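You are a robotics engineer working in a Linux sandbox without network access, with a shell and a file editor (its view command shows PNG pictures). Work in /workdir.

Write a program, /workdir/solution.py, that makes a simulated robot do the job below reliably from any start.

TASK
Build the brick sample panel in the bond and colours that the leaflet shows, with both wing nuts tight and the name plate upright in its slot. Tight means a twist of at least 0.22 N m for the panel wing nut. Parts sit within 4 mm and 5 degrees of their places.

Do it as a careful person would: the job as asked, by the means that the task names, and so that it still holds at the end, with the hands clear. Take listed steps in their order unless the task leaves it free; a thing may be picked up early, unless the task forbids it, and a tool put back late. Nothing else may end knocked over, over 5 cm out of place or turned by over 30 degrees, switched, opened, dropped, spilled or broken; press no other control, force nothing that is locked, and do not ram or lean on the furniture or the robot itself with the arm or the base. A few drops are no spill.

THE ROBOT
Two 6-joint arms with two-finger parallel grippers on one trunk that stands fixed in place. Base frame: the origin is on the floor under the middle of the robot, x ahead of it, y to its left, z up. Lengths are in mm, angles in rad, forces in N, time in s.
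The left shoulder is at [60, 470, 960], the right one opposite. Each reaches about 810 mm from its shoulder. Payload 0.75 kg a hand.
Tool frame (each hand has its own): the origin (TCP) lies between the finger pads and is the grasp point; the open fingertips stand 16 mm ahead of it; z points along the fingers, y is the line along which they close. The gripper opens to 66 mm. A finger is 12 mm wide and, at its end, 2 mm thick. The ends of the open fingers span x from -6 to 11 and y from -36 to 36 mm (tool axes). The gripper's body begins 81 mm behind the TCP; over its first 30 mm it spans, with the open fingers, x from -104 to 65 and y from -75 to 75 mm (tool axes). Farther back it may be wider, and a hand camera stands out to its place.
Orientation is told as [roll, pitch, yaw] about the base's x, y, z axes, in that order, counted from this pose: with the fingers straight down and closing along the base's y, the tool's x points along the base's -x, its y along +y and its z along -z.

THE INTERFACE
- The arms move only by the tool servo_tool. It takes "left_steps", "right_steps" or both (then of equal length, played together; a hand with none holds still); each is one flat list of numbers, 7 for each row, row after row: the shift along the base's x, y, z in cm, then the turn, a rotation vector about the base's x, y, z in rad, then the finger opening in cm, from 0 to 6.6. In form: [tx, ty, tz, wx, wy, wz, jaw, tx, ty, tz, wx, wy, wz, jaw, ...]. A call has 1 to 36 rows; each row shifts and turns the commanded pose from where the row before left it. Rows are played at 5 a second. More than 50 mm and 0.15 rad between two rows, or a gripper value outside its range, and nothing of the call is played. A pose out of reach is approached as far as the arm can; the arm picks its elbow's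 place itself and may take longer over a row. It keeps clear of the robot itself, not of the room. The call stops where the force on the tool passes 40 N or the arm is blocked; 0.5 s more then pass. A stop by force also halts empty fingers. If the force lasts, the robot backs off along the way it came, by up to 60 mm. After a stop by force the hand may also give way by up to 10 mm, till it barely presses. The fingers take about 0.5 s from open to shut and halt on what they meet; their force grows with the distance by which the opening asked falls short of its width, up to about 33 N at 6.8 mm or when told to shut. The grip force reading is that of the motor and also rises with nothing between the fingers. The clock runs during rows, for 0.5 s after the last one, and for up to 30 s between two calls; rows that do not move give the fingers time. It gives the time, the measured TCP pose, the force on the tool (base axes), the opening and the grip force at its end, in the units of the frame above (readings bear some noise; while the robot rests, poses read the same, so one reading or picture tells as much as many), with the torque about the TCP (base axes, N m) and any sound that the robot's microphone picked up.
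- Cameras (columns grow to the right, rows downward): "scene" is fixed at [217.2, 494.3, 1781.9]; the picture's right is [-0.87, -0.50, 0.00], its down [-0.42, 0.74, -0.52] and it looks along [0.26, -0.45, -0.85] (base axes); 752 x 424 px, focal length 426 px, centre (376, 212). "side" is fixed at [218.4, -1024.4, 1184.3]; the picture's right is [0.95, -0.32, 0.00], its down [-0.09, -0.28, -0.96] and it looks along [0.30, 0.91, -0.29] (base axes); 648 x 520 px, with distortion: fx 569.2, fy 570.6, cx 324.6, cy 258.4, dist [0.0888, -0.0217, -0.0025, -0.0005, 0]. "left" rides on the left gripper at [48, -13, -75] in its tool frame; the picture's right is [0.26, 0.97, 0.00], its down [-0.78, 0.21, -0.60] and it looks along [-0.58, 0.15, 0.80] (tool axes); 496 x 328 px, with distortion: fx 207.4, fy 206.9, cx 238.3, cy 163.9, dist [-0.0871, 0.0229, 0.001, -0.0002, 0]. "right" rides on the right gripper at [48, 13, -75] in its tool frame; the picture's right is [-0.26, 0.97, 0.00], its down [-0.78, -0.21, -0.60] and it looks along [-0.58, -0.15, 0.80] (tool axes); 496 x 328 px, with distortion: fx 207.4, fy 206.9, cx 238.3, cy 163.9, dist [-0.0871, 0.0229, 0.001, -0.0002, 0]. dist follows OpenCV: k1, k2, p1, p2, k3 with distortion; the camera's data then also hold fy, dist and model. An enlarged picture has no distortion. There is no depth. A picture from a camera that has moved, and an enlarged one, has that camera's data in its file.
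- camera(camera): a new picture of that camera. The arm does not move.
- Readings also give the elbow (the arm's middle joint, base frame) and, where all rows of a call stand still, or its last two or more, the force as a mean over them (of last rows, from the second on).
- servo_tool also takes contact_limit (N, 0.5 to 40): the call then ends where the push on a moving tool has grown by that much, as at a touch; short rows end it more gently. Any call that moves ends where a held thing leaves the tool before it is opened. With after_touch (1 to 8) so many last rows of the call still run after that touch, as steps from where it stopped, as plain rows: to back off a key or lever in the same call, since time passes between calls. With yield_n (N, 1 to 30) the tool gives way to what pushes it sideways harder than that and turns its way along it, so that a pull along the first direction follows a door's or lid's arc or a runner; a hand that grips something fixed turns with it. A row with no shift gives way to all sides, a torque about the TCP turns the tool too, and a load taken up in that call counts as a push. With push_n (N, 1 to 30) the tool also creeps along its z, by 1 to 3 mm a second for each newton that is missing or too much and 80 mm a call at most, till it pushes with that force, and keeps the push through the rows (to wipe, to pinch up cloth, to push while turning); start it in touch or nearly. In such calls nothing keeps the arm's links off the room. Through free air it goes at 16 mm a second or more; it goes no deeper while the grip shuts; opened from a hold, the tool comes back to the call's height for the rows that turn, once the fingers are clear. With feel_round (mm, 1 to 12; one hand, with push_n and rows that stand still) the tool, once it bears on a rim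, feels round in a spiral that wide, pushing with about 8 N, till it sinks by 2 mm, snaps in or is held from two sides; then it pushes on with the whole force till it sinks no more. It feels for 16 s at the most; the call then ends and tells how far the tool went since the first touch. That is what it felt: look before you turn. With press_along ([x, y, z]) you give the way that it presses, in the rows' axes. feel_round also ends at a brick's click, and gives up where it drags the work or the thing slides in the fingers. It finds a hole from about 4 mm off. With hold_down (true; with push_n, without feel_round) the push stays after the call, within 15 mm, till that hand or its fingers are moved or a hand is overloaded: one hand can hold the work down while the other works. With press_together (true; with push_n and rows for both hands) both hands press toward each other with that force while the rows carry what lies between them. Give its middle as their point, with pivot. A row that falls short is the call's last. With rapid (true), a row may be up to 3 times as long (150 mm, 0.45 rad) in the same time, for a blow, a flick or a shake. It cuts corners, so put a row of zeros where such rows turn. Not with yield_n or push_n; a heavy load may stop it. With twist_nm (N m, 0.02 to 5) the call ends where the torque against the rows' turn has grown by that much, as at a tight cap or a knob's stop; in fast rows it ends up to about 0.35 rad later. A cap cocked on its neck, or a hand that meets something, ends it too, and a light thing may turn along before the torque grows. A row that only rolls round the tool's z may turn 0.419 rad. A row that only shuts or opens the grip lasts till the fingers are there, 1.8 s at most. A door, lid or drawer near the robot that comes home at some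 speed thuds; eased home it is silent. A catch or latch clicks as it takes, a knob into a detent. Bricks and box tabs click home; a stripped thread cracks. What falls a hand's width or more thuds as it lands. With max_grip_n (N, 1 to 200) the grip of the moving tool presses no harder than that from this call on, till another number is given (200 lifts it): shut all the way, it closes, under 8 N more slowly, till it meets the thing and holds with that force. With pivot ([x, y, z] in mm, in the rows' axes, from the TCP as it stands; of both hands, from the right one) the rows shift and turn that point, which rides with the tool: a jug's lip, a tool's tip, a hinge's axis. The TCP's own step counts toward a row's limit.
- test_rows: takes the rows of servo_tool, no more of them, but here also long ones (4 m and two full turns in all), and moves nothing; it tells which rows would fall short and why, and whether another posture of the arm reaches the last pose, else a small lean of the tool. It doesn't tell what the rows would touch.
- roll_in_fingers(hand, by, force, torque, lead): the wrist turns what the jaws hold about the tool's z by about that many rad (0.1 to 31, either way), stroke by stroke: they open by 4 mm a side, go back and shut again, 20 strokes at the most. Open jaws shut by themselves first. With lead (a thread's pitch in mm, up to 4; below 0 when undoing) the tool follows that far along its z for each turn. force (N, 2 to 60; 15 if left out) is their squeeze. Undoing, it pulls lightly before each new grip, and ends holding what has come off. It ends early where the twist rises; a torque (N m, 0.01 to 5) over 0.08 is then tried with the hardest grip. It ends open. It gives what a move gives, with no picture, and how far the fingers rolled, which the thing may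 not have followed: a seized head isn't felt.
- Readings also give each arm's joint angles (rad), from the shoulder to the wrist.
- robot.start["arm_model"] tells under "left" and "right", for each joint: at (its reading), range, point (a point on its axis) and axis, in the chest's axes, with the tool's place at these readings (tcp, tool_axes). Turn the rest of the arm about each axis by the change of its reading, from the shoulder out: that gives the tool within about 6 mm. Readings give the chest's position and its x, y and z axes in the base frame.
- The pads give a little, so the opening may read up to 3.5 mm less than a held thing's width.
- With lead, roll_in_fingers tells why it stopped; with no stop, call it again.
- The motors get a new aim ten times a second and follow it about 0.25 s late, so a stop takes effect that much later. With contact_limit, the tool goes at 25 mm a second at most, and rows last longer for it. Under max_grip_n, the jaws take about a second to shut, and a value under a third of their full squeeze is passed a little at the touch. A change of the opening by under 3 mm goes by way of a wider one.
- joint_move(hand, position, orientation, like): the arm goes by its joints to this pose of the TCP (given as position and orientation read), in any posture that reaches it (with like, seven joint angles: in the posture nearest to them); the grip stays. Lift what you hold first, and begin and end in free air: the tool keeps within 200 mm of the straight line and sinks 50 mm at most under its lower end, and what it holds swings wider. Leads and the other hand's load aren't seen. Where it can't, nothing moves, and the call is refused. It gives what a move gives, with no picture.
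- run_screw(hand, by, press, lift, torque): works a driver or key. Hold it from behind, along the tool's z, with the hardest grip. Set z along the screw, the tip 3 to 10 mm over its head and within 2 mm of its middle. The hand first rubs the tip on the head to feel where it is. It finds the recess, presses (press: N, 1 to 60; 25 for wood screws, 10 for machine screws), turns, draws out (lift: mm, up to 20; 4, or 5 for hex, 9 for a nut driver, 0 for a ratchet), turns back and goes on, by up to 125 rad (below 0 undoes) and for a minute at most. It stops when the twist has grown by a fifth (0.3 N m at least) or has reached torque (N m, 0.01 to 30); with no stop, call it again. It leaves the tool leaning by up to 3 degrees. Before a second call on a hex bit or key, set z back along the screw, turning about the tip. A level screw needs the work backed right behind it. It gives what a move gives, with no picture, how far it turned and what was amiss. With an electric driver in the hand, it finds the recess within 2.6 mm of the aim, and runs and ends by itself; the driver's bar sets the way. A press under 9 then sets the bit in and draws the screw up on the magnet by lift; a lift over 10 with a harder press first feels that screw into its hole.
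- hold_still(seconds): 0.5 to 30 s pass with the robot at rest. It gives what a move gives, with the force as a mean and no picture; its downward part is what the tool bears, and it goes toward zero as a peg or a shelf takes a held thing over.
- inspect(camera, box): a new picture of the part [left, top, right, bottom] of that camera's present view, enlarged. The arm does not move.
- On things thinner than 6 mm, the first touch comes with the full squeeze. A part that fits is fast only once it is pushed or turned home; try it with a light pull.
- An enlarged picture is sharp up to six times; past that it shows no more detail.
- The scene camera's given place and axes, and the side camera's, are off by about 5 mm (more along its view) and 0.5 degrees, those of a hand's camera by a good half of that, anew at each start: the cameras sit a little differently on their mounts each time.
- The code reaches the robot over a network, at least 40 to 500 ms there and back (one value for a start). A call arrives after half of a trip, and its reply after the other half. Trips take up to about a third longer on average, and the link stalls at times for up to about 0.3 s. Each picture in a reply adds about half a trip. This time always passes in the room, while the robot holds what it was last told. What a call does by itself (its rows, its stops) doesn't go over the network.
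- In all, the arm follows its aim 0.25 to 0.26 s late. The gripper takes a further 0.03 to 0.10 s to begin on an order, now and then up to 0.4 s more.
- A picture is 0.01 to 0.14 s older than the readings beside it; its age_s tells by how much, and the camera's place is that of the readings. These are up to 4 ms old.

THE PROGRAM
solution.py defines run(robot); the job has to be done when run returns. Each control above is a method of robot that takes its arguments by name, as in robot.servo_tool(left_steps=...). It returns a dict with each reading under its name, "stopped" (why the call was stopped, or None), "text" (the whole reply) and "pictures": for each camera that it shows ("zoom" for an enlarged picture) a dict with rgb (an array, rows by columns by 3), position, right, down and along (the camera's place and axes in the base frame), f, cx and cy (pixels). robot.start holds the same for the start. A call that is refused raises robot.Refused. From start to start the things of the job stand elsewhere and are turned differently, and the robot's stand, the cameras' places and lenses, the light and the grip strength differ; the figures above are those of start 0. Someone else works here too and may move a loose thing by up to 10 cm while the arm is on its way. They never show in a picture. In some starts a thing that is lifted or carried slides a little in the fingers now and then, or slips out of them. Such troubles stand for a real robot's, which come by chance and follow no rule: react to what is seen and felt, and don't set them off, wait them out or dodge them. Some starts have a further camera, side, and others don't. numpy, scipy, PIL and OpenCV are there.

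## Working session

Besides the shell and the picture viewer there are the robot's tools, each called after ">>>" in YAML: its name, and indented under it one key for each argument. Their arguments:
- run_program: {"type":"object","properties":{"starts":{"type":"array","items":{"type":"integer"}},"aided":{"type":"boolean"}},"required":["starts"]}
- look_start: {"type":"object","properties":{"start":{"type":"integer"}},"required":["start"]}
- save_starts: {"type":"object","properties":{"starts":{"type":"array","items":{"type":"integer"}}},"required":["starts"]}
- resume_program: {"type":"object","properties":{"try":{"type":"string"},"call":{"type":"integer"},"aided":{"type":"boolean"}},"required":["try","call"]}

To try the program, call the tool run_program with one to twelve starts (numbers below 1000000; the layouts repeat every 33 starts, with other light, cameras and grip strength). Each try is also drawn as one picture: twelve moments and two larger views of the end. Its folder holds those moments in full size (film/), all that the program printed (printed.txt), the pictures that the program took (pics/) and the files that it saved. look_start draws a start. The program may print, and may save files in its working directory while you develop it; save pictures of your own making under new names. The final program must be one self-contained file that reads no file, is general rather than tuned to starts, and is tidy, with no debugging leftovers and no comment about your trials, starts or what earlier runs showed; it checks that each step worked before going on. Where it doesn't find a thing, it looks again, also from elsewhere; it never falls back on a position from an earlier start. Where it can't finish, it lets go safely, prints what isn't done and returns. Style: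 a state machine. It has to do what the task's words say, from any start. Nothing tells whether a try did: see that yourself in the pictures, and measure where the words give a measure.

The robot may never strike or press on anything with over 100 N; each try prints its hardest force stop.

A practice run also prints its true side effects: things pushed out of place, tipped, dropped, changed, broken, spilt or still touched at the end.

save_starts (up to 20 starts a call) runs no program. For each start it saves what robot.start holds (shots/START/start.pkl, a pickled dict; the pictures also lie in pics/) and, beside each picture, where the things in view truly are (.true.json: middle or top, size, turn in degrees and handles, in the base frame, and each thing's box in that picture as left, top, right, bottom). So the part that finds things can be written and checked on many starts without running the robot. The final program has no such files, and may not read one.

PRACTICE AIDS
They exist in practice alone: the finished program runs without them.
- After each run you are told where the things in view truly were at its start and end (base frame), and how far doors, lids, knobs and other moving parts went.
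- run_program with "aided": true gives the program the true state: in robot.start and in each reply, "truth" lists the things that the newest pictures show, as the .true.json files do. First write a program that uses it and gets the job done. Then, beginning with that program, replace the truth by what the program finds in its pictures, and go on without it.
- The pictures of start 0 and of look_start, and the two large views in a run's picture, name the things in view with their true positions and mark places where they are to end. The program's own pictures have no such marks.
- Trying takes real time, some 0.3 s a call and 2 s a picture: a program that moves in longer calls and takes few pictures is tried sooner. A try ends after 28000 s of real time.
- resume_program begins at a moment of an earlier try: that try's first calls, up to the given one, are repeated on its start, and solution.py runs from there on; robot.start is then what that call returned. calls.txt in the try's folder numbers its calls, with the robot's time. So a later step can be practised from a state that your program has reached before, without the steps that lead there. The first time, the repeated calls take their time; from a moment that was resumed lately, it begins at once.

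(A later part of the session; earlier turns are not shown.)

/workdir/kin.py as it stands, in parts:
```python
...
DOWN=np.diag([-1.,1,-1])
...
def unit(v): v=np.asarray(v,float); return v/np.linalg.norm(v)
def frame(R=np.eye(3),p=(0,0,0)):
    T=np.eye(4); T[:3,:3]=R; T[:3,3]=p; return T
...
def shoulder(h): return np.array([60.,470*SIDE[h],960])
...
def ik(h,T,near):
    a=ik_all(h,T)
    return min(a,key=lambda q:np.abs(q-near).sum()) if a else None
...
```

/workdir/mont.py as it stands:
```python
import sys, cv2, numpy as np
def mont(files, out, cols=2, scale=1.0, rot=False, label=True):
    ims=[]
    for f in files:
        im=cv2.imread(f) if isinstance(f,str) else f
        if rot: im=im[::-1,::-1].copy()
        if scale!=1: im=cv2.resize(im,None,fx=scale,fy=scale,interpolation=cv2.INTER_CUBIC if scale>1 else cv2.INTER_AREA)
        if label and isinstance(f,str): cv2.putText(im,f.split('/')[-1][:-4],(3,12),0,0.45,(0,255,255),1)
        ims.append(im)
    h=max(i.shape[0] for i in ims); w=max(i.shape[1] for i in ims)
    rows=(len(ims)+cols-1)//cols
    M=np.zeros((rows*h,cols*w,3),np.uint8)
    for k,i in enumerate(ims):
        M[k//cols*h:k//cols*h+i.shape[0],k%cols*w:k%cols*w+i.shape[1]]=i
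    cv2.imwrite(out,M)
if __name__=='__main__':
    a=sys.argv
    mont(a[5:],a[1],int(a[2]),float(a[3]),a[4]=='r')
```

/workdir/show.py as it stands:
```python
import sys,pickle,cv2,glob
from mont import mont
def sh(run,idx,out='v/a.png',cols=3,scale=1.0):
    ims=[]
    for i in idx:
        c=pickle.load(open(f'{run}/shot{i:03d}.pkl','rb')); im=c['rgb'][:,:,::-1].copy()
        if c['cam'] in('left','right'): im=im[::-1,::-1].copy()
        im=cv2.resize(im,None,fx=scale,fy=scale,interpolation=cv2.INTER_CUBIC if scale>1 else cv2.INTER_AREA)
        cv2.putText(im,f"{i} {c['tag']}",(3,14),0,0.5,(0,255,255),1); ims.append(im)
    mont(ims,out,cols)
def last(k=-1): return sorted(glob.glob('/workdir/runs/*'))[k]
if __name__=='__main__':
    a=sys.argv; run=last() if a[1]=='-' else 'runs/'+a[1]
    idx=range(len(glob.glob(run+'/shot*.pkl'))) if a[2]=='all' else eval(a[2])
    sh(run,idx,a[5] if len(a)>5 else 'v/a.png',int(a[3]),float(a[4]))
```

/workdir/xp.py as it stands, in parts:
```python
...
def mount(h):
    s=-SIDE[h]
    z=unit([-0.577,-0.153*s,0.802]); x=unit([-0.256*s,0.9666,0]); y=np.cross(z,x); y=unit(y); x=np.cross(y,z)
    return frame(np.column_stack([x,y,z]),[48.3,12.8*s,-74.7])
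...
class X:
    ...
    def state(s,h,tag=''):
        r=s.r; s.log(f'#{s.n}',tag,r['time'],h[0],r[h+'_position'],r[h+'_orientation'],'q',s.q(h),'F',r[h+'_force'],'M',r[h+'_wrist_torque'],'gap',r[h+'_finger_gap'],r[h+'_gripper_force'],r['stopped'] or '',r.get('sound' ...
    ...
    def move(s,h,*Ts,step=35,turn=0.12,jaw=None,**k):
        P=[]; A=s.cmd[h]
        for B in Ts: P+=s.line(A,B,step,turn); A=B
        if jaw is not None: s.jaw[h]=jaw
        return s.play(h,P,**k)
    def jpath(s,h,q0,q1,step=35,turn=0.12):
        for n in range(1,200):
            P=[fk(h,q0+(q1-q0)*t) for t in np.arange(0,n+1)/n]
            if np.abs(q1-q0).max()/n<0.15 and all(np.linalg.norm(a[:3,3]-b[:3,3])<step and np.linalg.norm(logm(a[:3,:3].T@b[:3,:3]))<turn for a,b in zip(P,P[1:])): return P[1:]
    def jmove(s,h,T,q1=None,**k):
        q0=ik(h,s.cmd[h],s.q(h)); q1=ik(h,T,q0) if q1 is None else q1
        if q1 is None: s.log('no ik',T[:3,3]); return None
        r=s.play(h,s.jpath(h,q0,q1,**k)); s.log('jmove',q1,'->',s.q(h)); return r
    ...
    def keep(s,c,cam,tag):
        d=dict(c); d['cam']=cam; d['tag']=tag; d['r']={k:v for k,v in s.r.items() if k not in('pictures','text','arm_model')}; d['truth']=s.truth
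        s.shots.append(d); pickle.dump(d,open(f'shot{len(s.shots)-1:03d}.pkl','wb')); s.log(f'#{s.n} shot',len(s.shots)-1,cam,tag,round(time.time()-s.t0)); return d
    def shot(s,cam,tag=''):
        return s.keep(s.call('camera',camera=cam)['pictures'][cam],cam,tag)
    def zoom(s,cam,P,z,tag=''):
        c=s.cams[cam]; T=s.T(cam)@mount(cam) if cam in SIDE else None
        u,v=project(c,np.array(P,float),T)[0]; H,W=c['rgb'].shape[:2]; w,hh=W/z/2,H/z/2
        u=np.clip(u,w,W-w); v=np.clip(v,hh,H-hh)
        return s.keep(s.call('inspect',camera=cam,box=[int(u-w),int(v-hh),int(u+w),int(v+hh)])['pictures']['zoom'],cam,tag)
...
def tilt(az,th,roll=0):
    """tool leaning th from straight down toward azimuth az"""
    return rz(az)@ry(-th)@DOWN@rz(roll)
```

View /workdir/v/a.png

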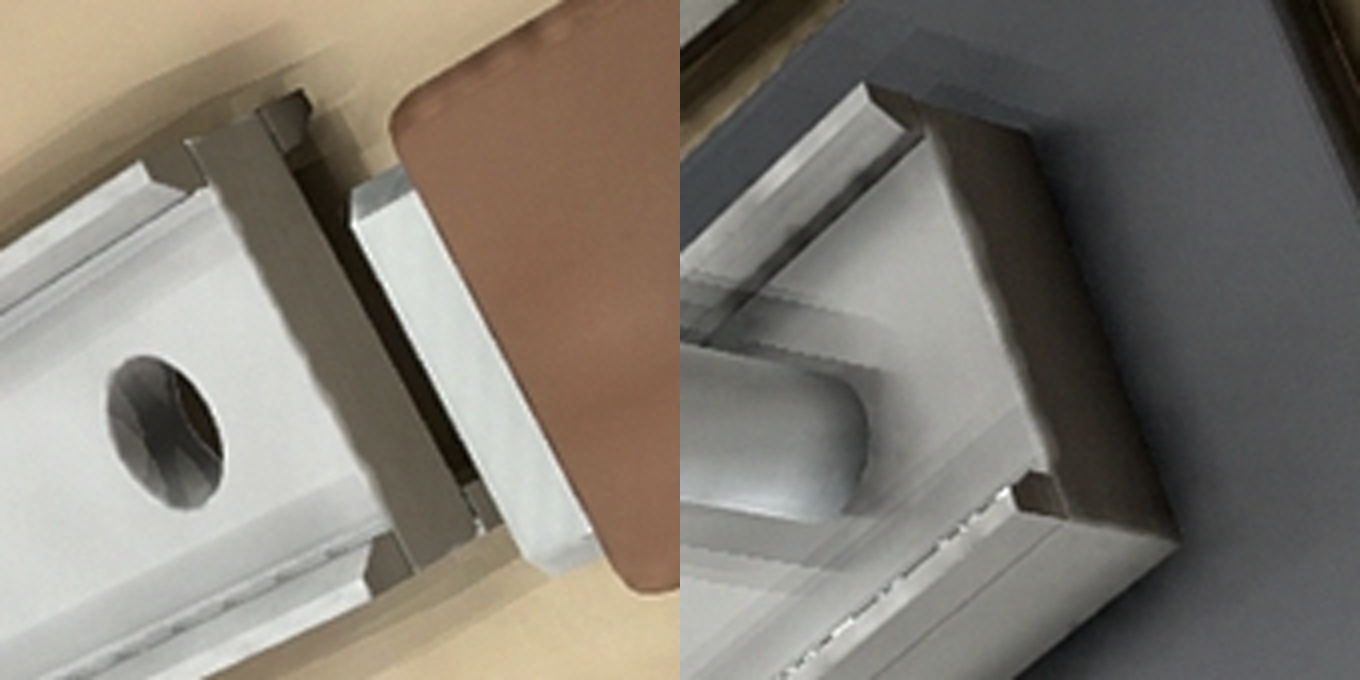

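View /workdir/v/b.png

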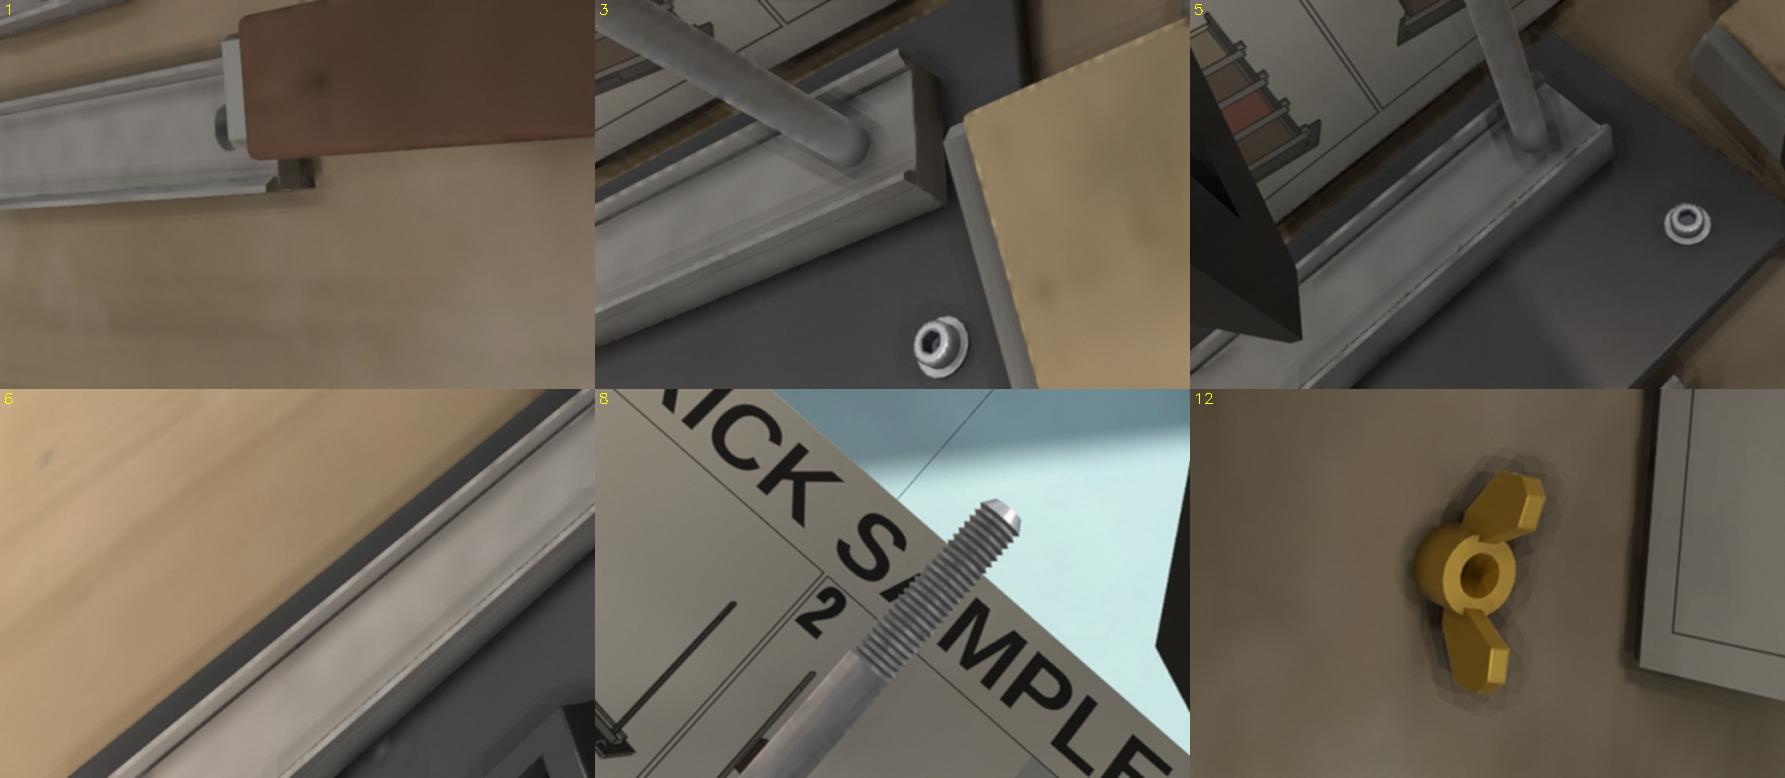

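```bash
cd /workdir; cat > solution.py <<'EOF'
import sys; sys.path.insert(0,'/workdir')
from xp import *
def run(robot):
    x=X(robot)
    pl=[t for t in x.truth if t['name']=='name plate'][0]['centre']
    bx,by=pl[0]-20,pl[1]-335
    for c in ('scene','side'): x.keep(x.cams[c],c,'')
    L=np.array([bx+90,by-290,880.])
    rng=np.random.default_rng(1)
    x.move('left',frame(DOWN,[300,300,1080]))
    for P,z in (([bx,by-209,760],4),([bx,by+209,760],4),([bx-20,by,760],4),(L,2.5),([bx,by+209,1000],5),([bx,by-209,1000],5)): x.zoom('scene',P,z)
    for P,z in (([bx,by-209,870],2),([bx,by+209,870],3)): x.zoom('side',P,z)
    for h in ('right','left'):
        n=0
        while n<(26 if h=='right' else 12):
            p=np.array([rng.uniform(bx-290,bx-90),rng.uniform(-480,-60) if h=='right' else rng.uniform(-60,150),rng.uniform(890,1080)])
            az=np.arctan2(*(p-shoulder(h))[1::-1])
            T=frame(tilt(az+rng.uniform(-0.7,0.7),rng.uniform(0,1.5),rng.uniform(-2.4,2.4)),p)
            q=ik(h,T,x.q(h))
            if q is None or abs(q[4])<0.25 or q[2]<0.45 or np.abs(q-x.q(h)).max()>1.6: continue
            C=T@mount(h); d=unit(L-C[:3,3])@C[:3,:3]
            if d[2]<0.8 or abs(d[0])>0.35: continue
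            P=x.jpath(h,x.q(h),q)
            if min(t[2,3] for t in P)<880 or max(t[0,3] for t in P)>bx-80: continue
            x.jmove(h,T,step=48,turn=0.145); x.state(h); x.shot(h); n+=1
        if h=='right': x.jmove(h,frame(DOWN,[300,-450,1080]))
EOF
```

```text
(no output)
```

>>> run_program:
  starts: [0]
  aided: true

```text
start 0: the program ran to its end; ended at 96 s after 86 calls; force stops 0; side effects: none; picture: runs/007_start0/film.png
truly, at the start (base frame, mm): brick slip middle [410.0, 321.0, 768.0], turned -96.0 degrees; brick slip middle [454.0, -444.0, 768.0], turned -91.0 degrees; joint rail middle [402.0, -55.0, 746.0], turned -94.0 degrees; half brick slip middle [565.0, 264.0, 768.0], turned -80.0 degrees; brick slip middle [391.0, -412.0, 768.0], turned -91.0 degrees; half brick slip middle [745.0, 181.0, 768.0], turned -124.0 degrees; joint rail middle [460.0, -60.0, 746.0], turned -90.0 degrees; brick slip middle [509.0, 304.0, 768.0], turned -94.0 degrees; brick slip middle [508.0, -458.0, 768.0], turned -85.0 degrees; joint rail middle [508.0, -60.0, 746.0], turned -90.0 degrees; half brick slip middle [566.0, -327.0, 768.0], turned -87.0 degrees; brick slip middle [461.0, 323.0, 768.0], turned -93.0 degrees; half brick slip middle [626.0, -386.0, 768.0], turned -85.0 degrees; joint rail middle [568.0, -29.0, 746.0], turned -91.0 degrees; name plate middle [690.0, 275.0, 768.0], turned -90.0 degrees; panel wing nut middle [590.0, -514.0, 751.0], turned -119.0 degrees
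truly, at the end (base frame, mm): brick slip middle [410.0, 321.0, 768.0], turned -96.0 degrees; brick slip middle [454.0, -444.0, 768.0], turned -91.0 degrees; joint rail middle [402.0, -55.0, 746.0], turned -94.0 degrees; half brick slip middle [565.0, 264.0, 768.0], turned -80.0 degrees; brick slip middle [391.0, -412.0, 768.0], turned -91.0 degrees; half brick slip middle [745.0, 181.0, 768.0], turned -124.0 degrees; joint rail middle [460.0, -60.0, 746.0], turned -90.0 degrees; brick slip middle [509.0, 304.0, 768.0], turned -94.0 degrees; brick slip middle [508.0, -458.0, 768.0], turned -85.0 degrees; joint rail middle [508.0, -60.0, 746.0], turned -90.0 degrees; half brick slip middle [566.0, -327.0, 768.0], turned -87.0 degrees; brick slip middle [461.0, 323.0, 768.0], turned -93.0 degrees; half brick slip middle [626.0, -386.0, 768.0], turned -85.0 degrees; joint rail middle [568.0, -29.0, 746.0], turned -91.0 degrees; name plate middle [690.0, 275.0, 768.0], turned -90.0 degrees; panel wing nut middle [590.0, -514.0, 751.0], turned -119.0 degrees
```

```bash
cd /workdir; ls runs | tail -1; tail -n 12 runs/$(ls runs | tail -1)/log.txt | cut -c1-220; python3 show.py - "[2,3,4,5,6,7,8,9]" 3 0.85;  python3 show.py - "range(10,48)" 7 0.55 v/b.png
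```

```text
007_start0
jmove [ 0.52  0.58  1.3   0.6   0.86 -0.83] -> [ 0.52  0.59  1.31  0.61  0.88 -0.84]
#79  86.7 l [519.2, 103.8, 922.1] [-0.224, -0.609, -0.979] q [ 0.52  0.59  1.31  0.61  0.88 -0.84] F [-4.2, 2.7, 0.0] M [0.01, -0.1, 0.05] gap 66.0 0.1  
#80 shot 44 left  124
jmove [ 0.66  0.86  0.6   0.33  1.18 -0.39] -> [ 0.66  0.87  0.61  0.36  1.19 -0.4 ]
#81  88.5 l [538.4, 15.6, 972.6] [-0.184, -0.569, -0.951] q [ 0.66  0.87  0.61  0.36  1.19 -0.4 ] F [-7.8, 5.6, -1.8] M [-0.1, -0.07, 0.05] gap 66.0 0.3  
#82 shot 45 left  127
jmove [ 0.64  0.14  2.01  1.85  0.69 -0.34] -> [ 0.65  0.15  2.01  1.85  0.68 -0.34]
#83  92.0 l [387.8, 72.3, 1023.8] [-1.269, 0.232, 0.318] q [ 0.65  0.15  2.01  1.85  0.68 -0.34] F [4.1, -2.1, -0.7] M [-0.07, -0.03, -0.13] gap 66.0 0.1  
#84 shot 46 left  131
jmove [ 0.75  0.71  1.02  0.26  0.58 -0.99] -> [ 0.74  0.72  1.    0.29  0.63 -1.01]
#85  96.0 l [541.1, -14.9, 967.5] [0.56, -0.647, -1.777] q [ 0.74  0.72  1.    0.29  0.63 -1.01] F [-5.8, 5.6, -0.4] M [-0.04, 0.04, 0.02] gap 66.0 0.0  
#86 shot 47 left  136
```

View /workdir/v/a.png

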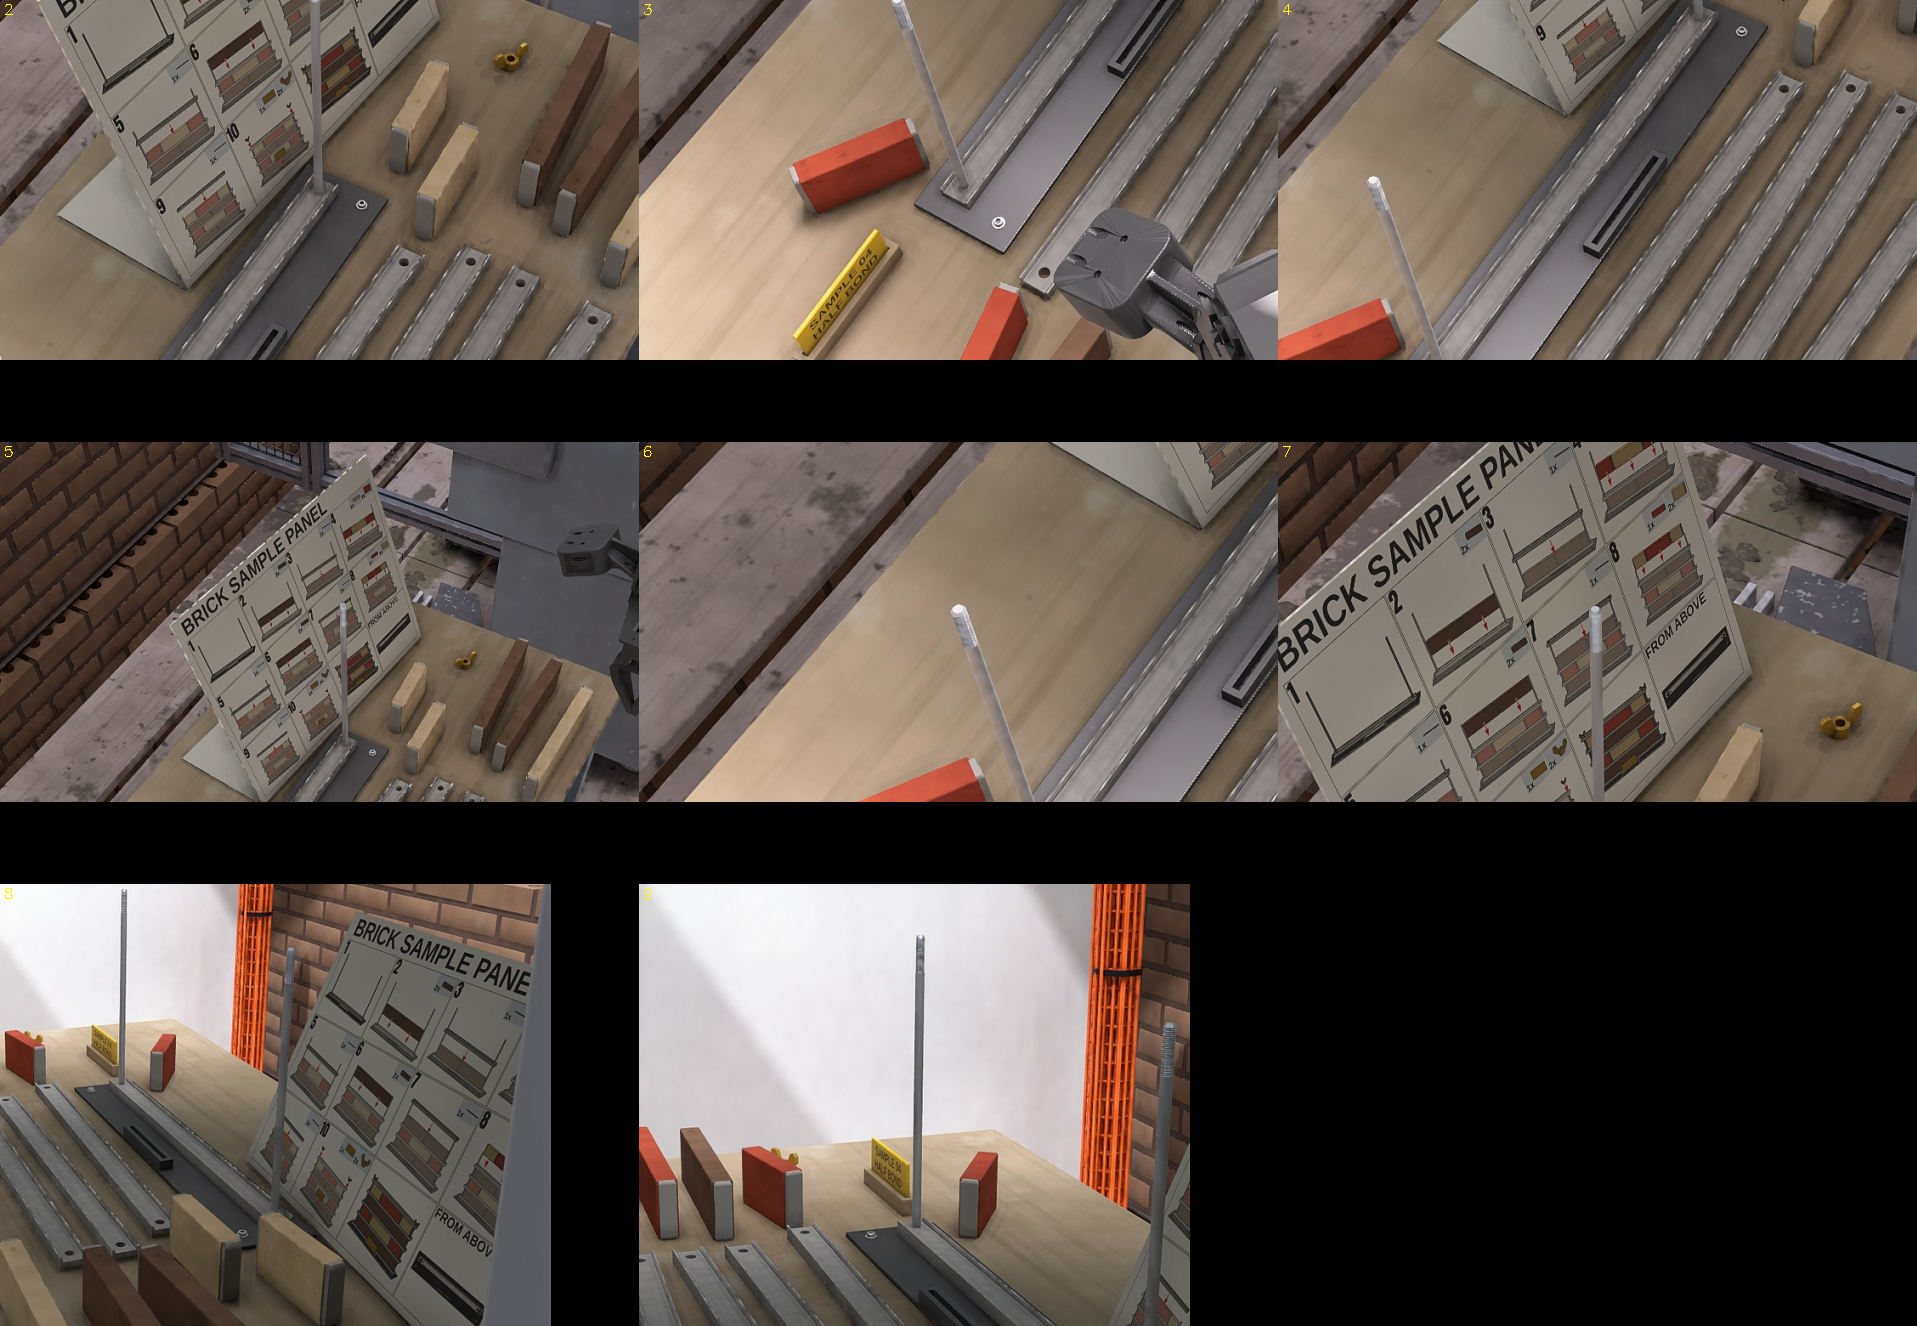

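View /workdir/v/b.png

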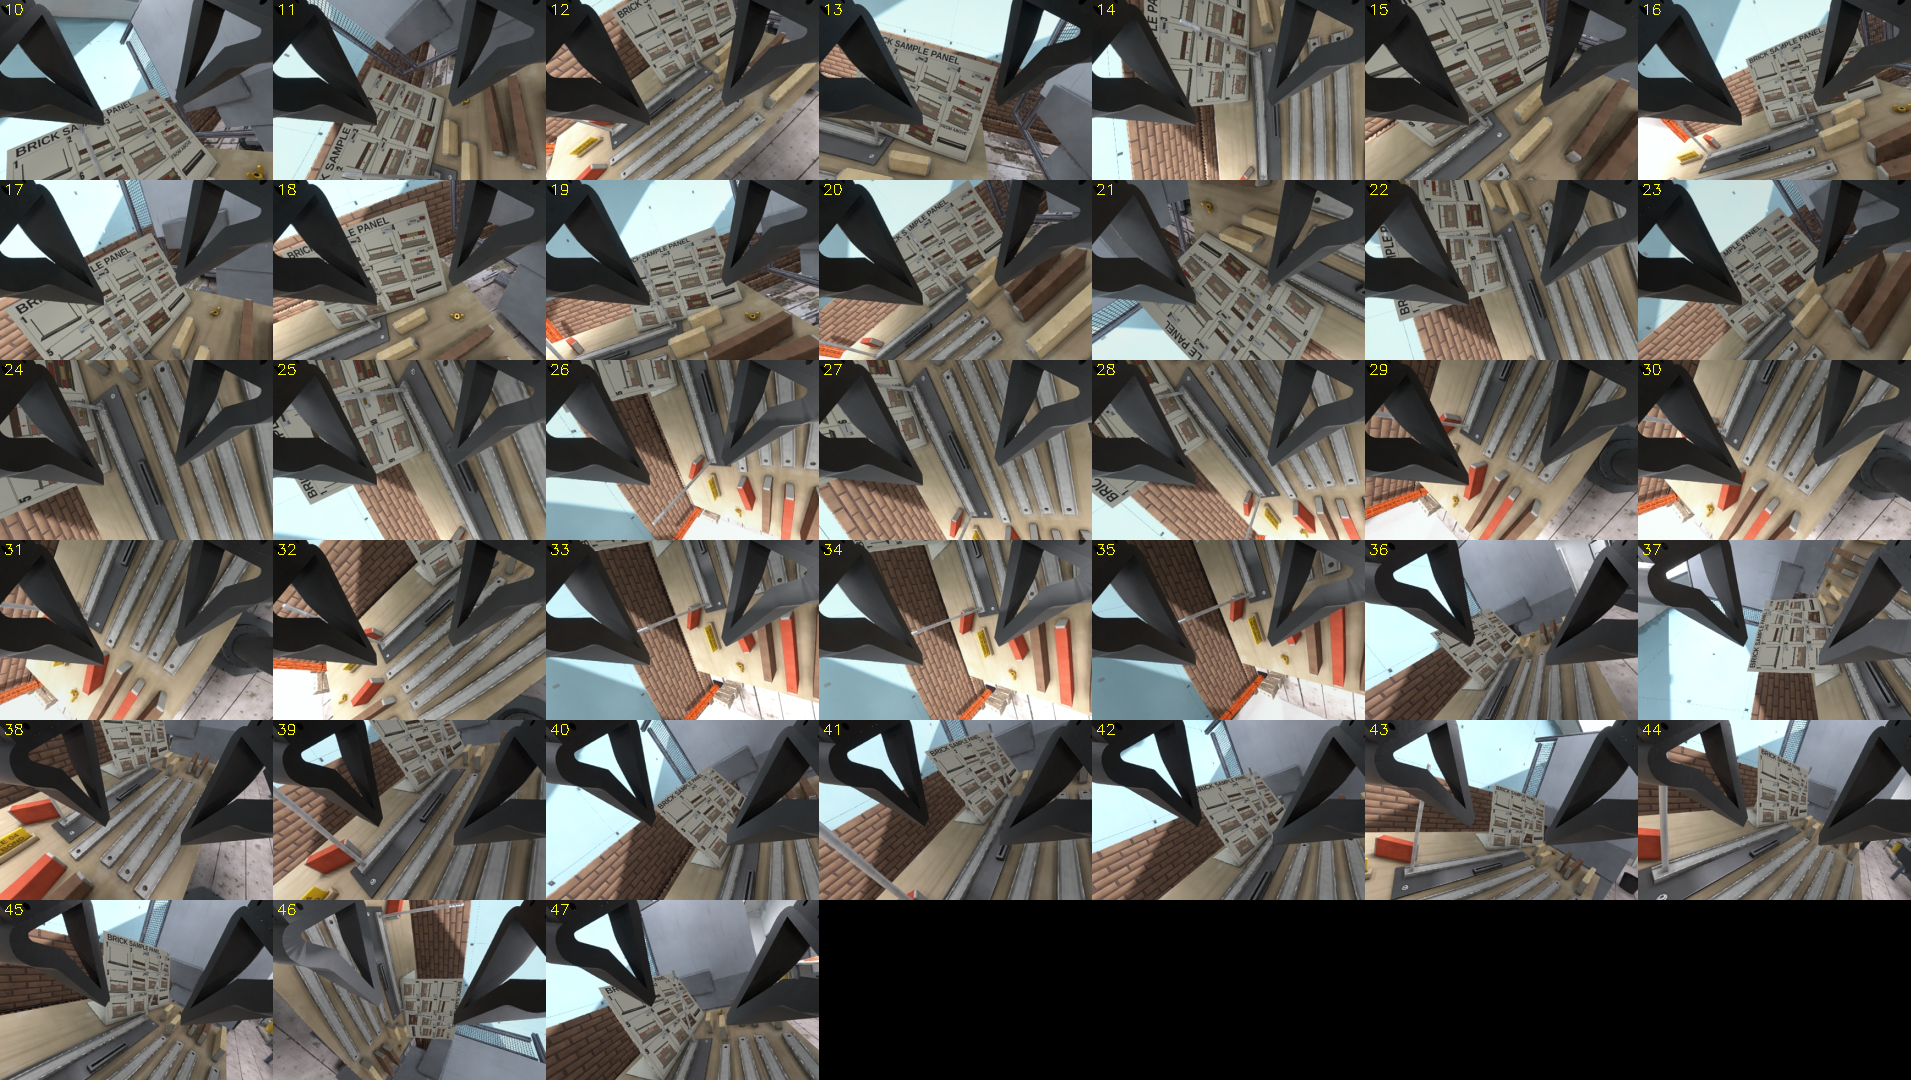

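```bash
cd /workdir; grep -E "jmove|STOP" runs/007_start0/log.txt | sed -n 11,20p | cut -c1-150
```

```text
jmove [ 0.39 -0.15  2.15  0.24  0.6   0.43] -> [ 0.39 -0.16  2.16  0.25  0.59  0.42]
jmove [ 0.54  0.37  2.17  0.62 -0.9   1.88] -> [ 0.55  0.36  2.17  0.65 -0.89  1.84]
jmove [ 0.69  0.17  1.69 -0.77  0.53  2.43] -> [ 0.64  0.27  1.9   0.14 -0.04  1.85]
jmove [ 0.48 -0.25  2.3  -1.33  0.37  1.72] -> [ 0.46 -0.1   2.24 -0.35  0.28  1.12]
jmove [ 0.55  0.38  1.52 -0.03  0.53  1.83] -> [0.51 0.48 1.71 1.31 0.3  0.81]
jmove [ 0.69  0.43  2.03  1.11 -0.97  0.61] -> [ 0.58  0.62  1.89  3.05  0.74 -1.1 ]
jmove [ 0.86  0.2   1.74  1.65 -0.65 -0.08] -> [ 0.72  0.53  1.53  2.3   0.34 -0.23]
jmove [ 0.78  0.15  1.86  2.05 -0.74 -0.38] -> [0.67 0.39 1.8  2.14 0.2  0.08]
jmove [ 0.92 -0.14  2.35  1.19 -0.81  1.41] -> [ 0.71  0.36  1.99  3.06  0.5  -0.7 ]
jmove [ 0.92  0.33  1.58 -0.46  0.72  1.83] -> [0.81 1.17 0.28 0.59 1.21 1.37]
```

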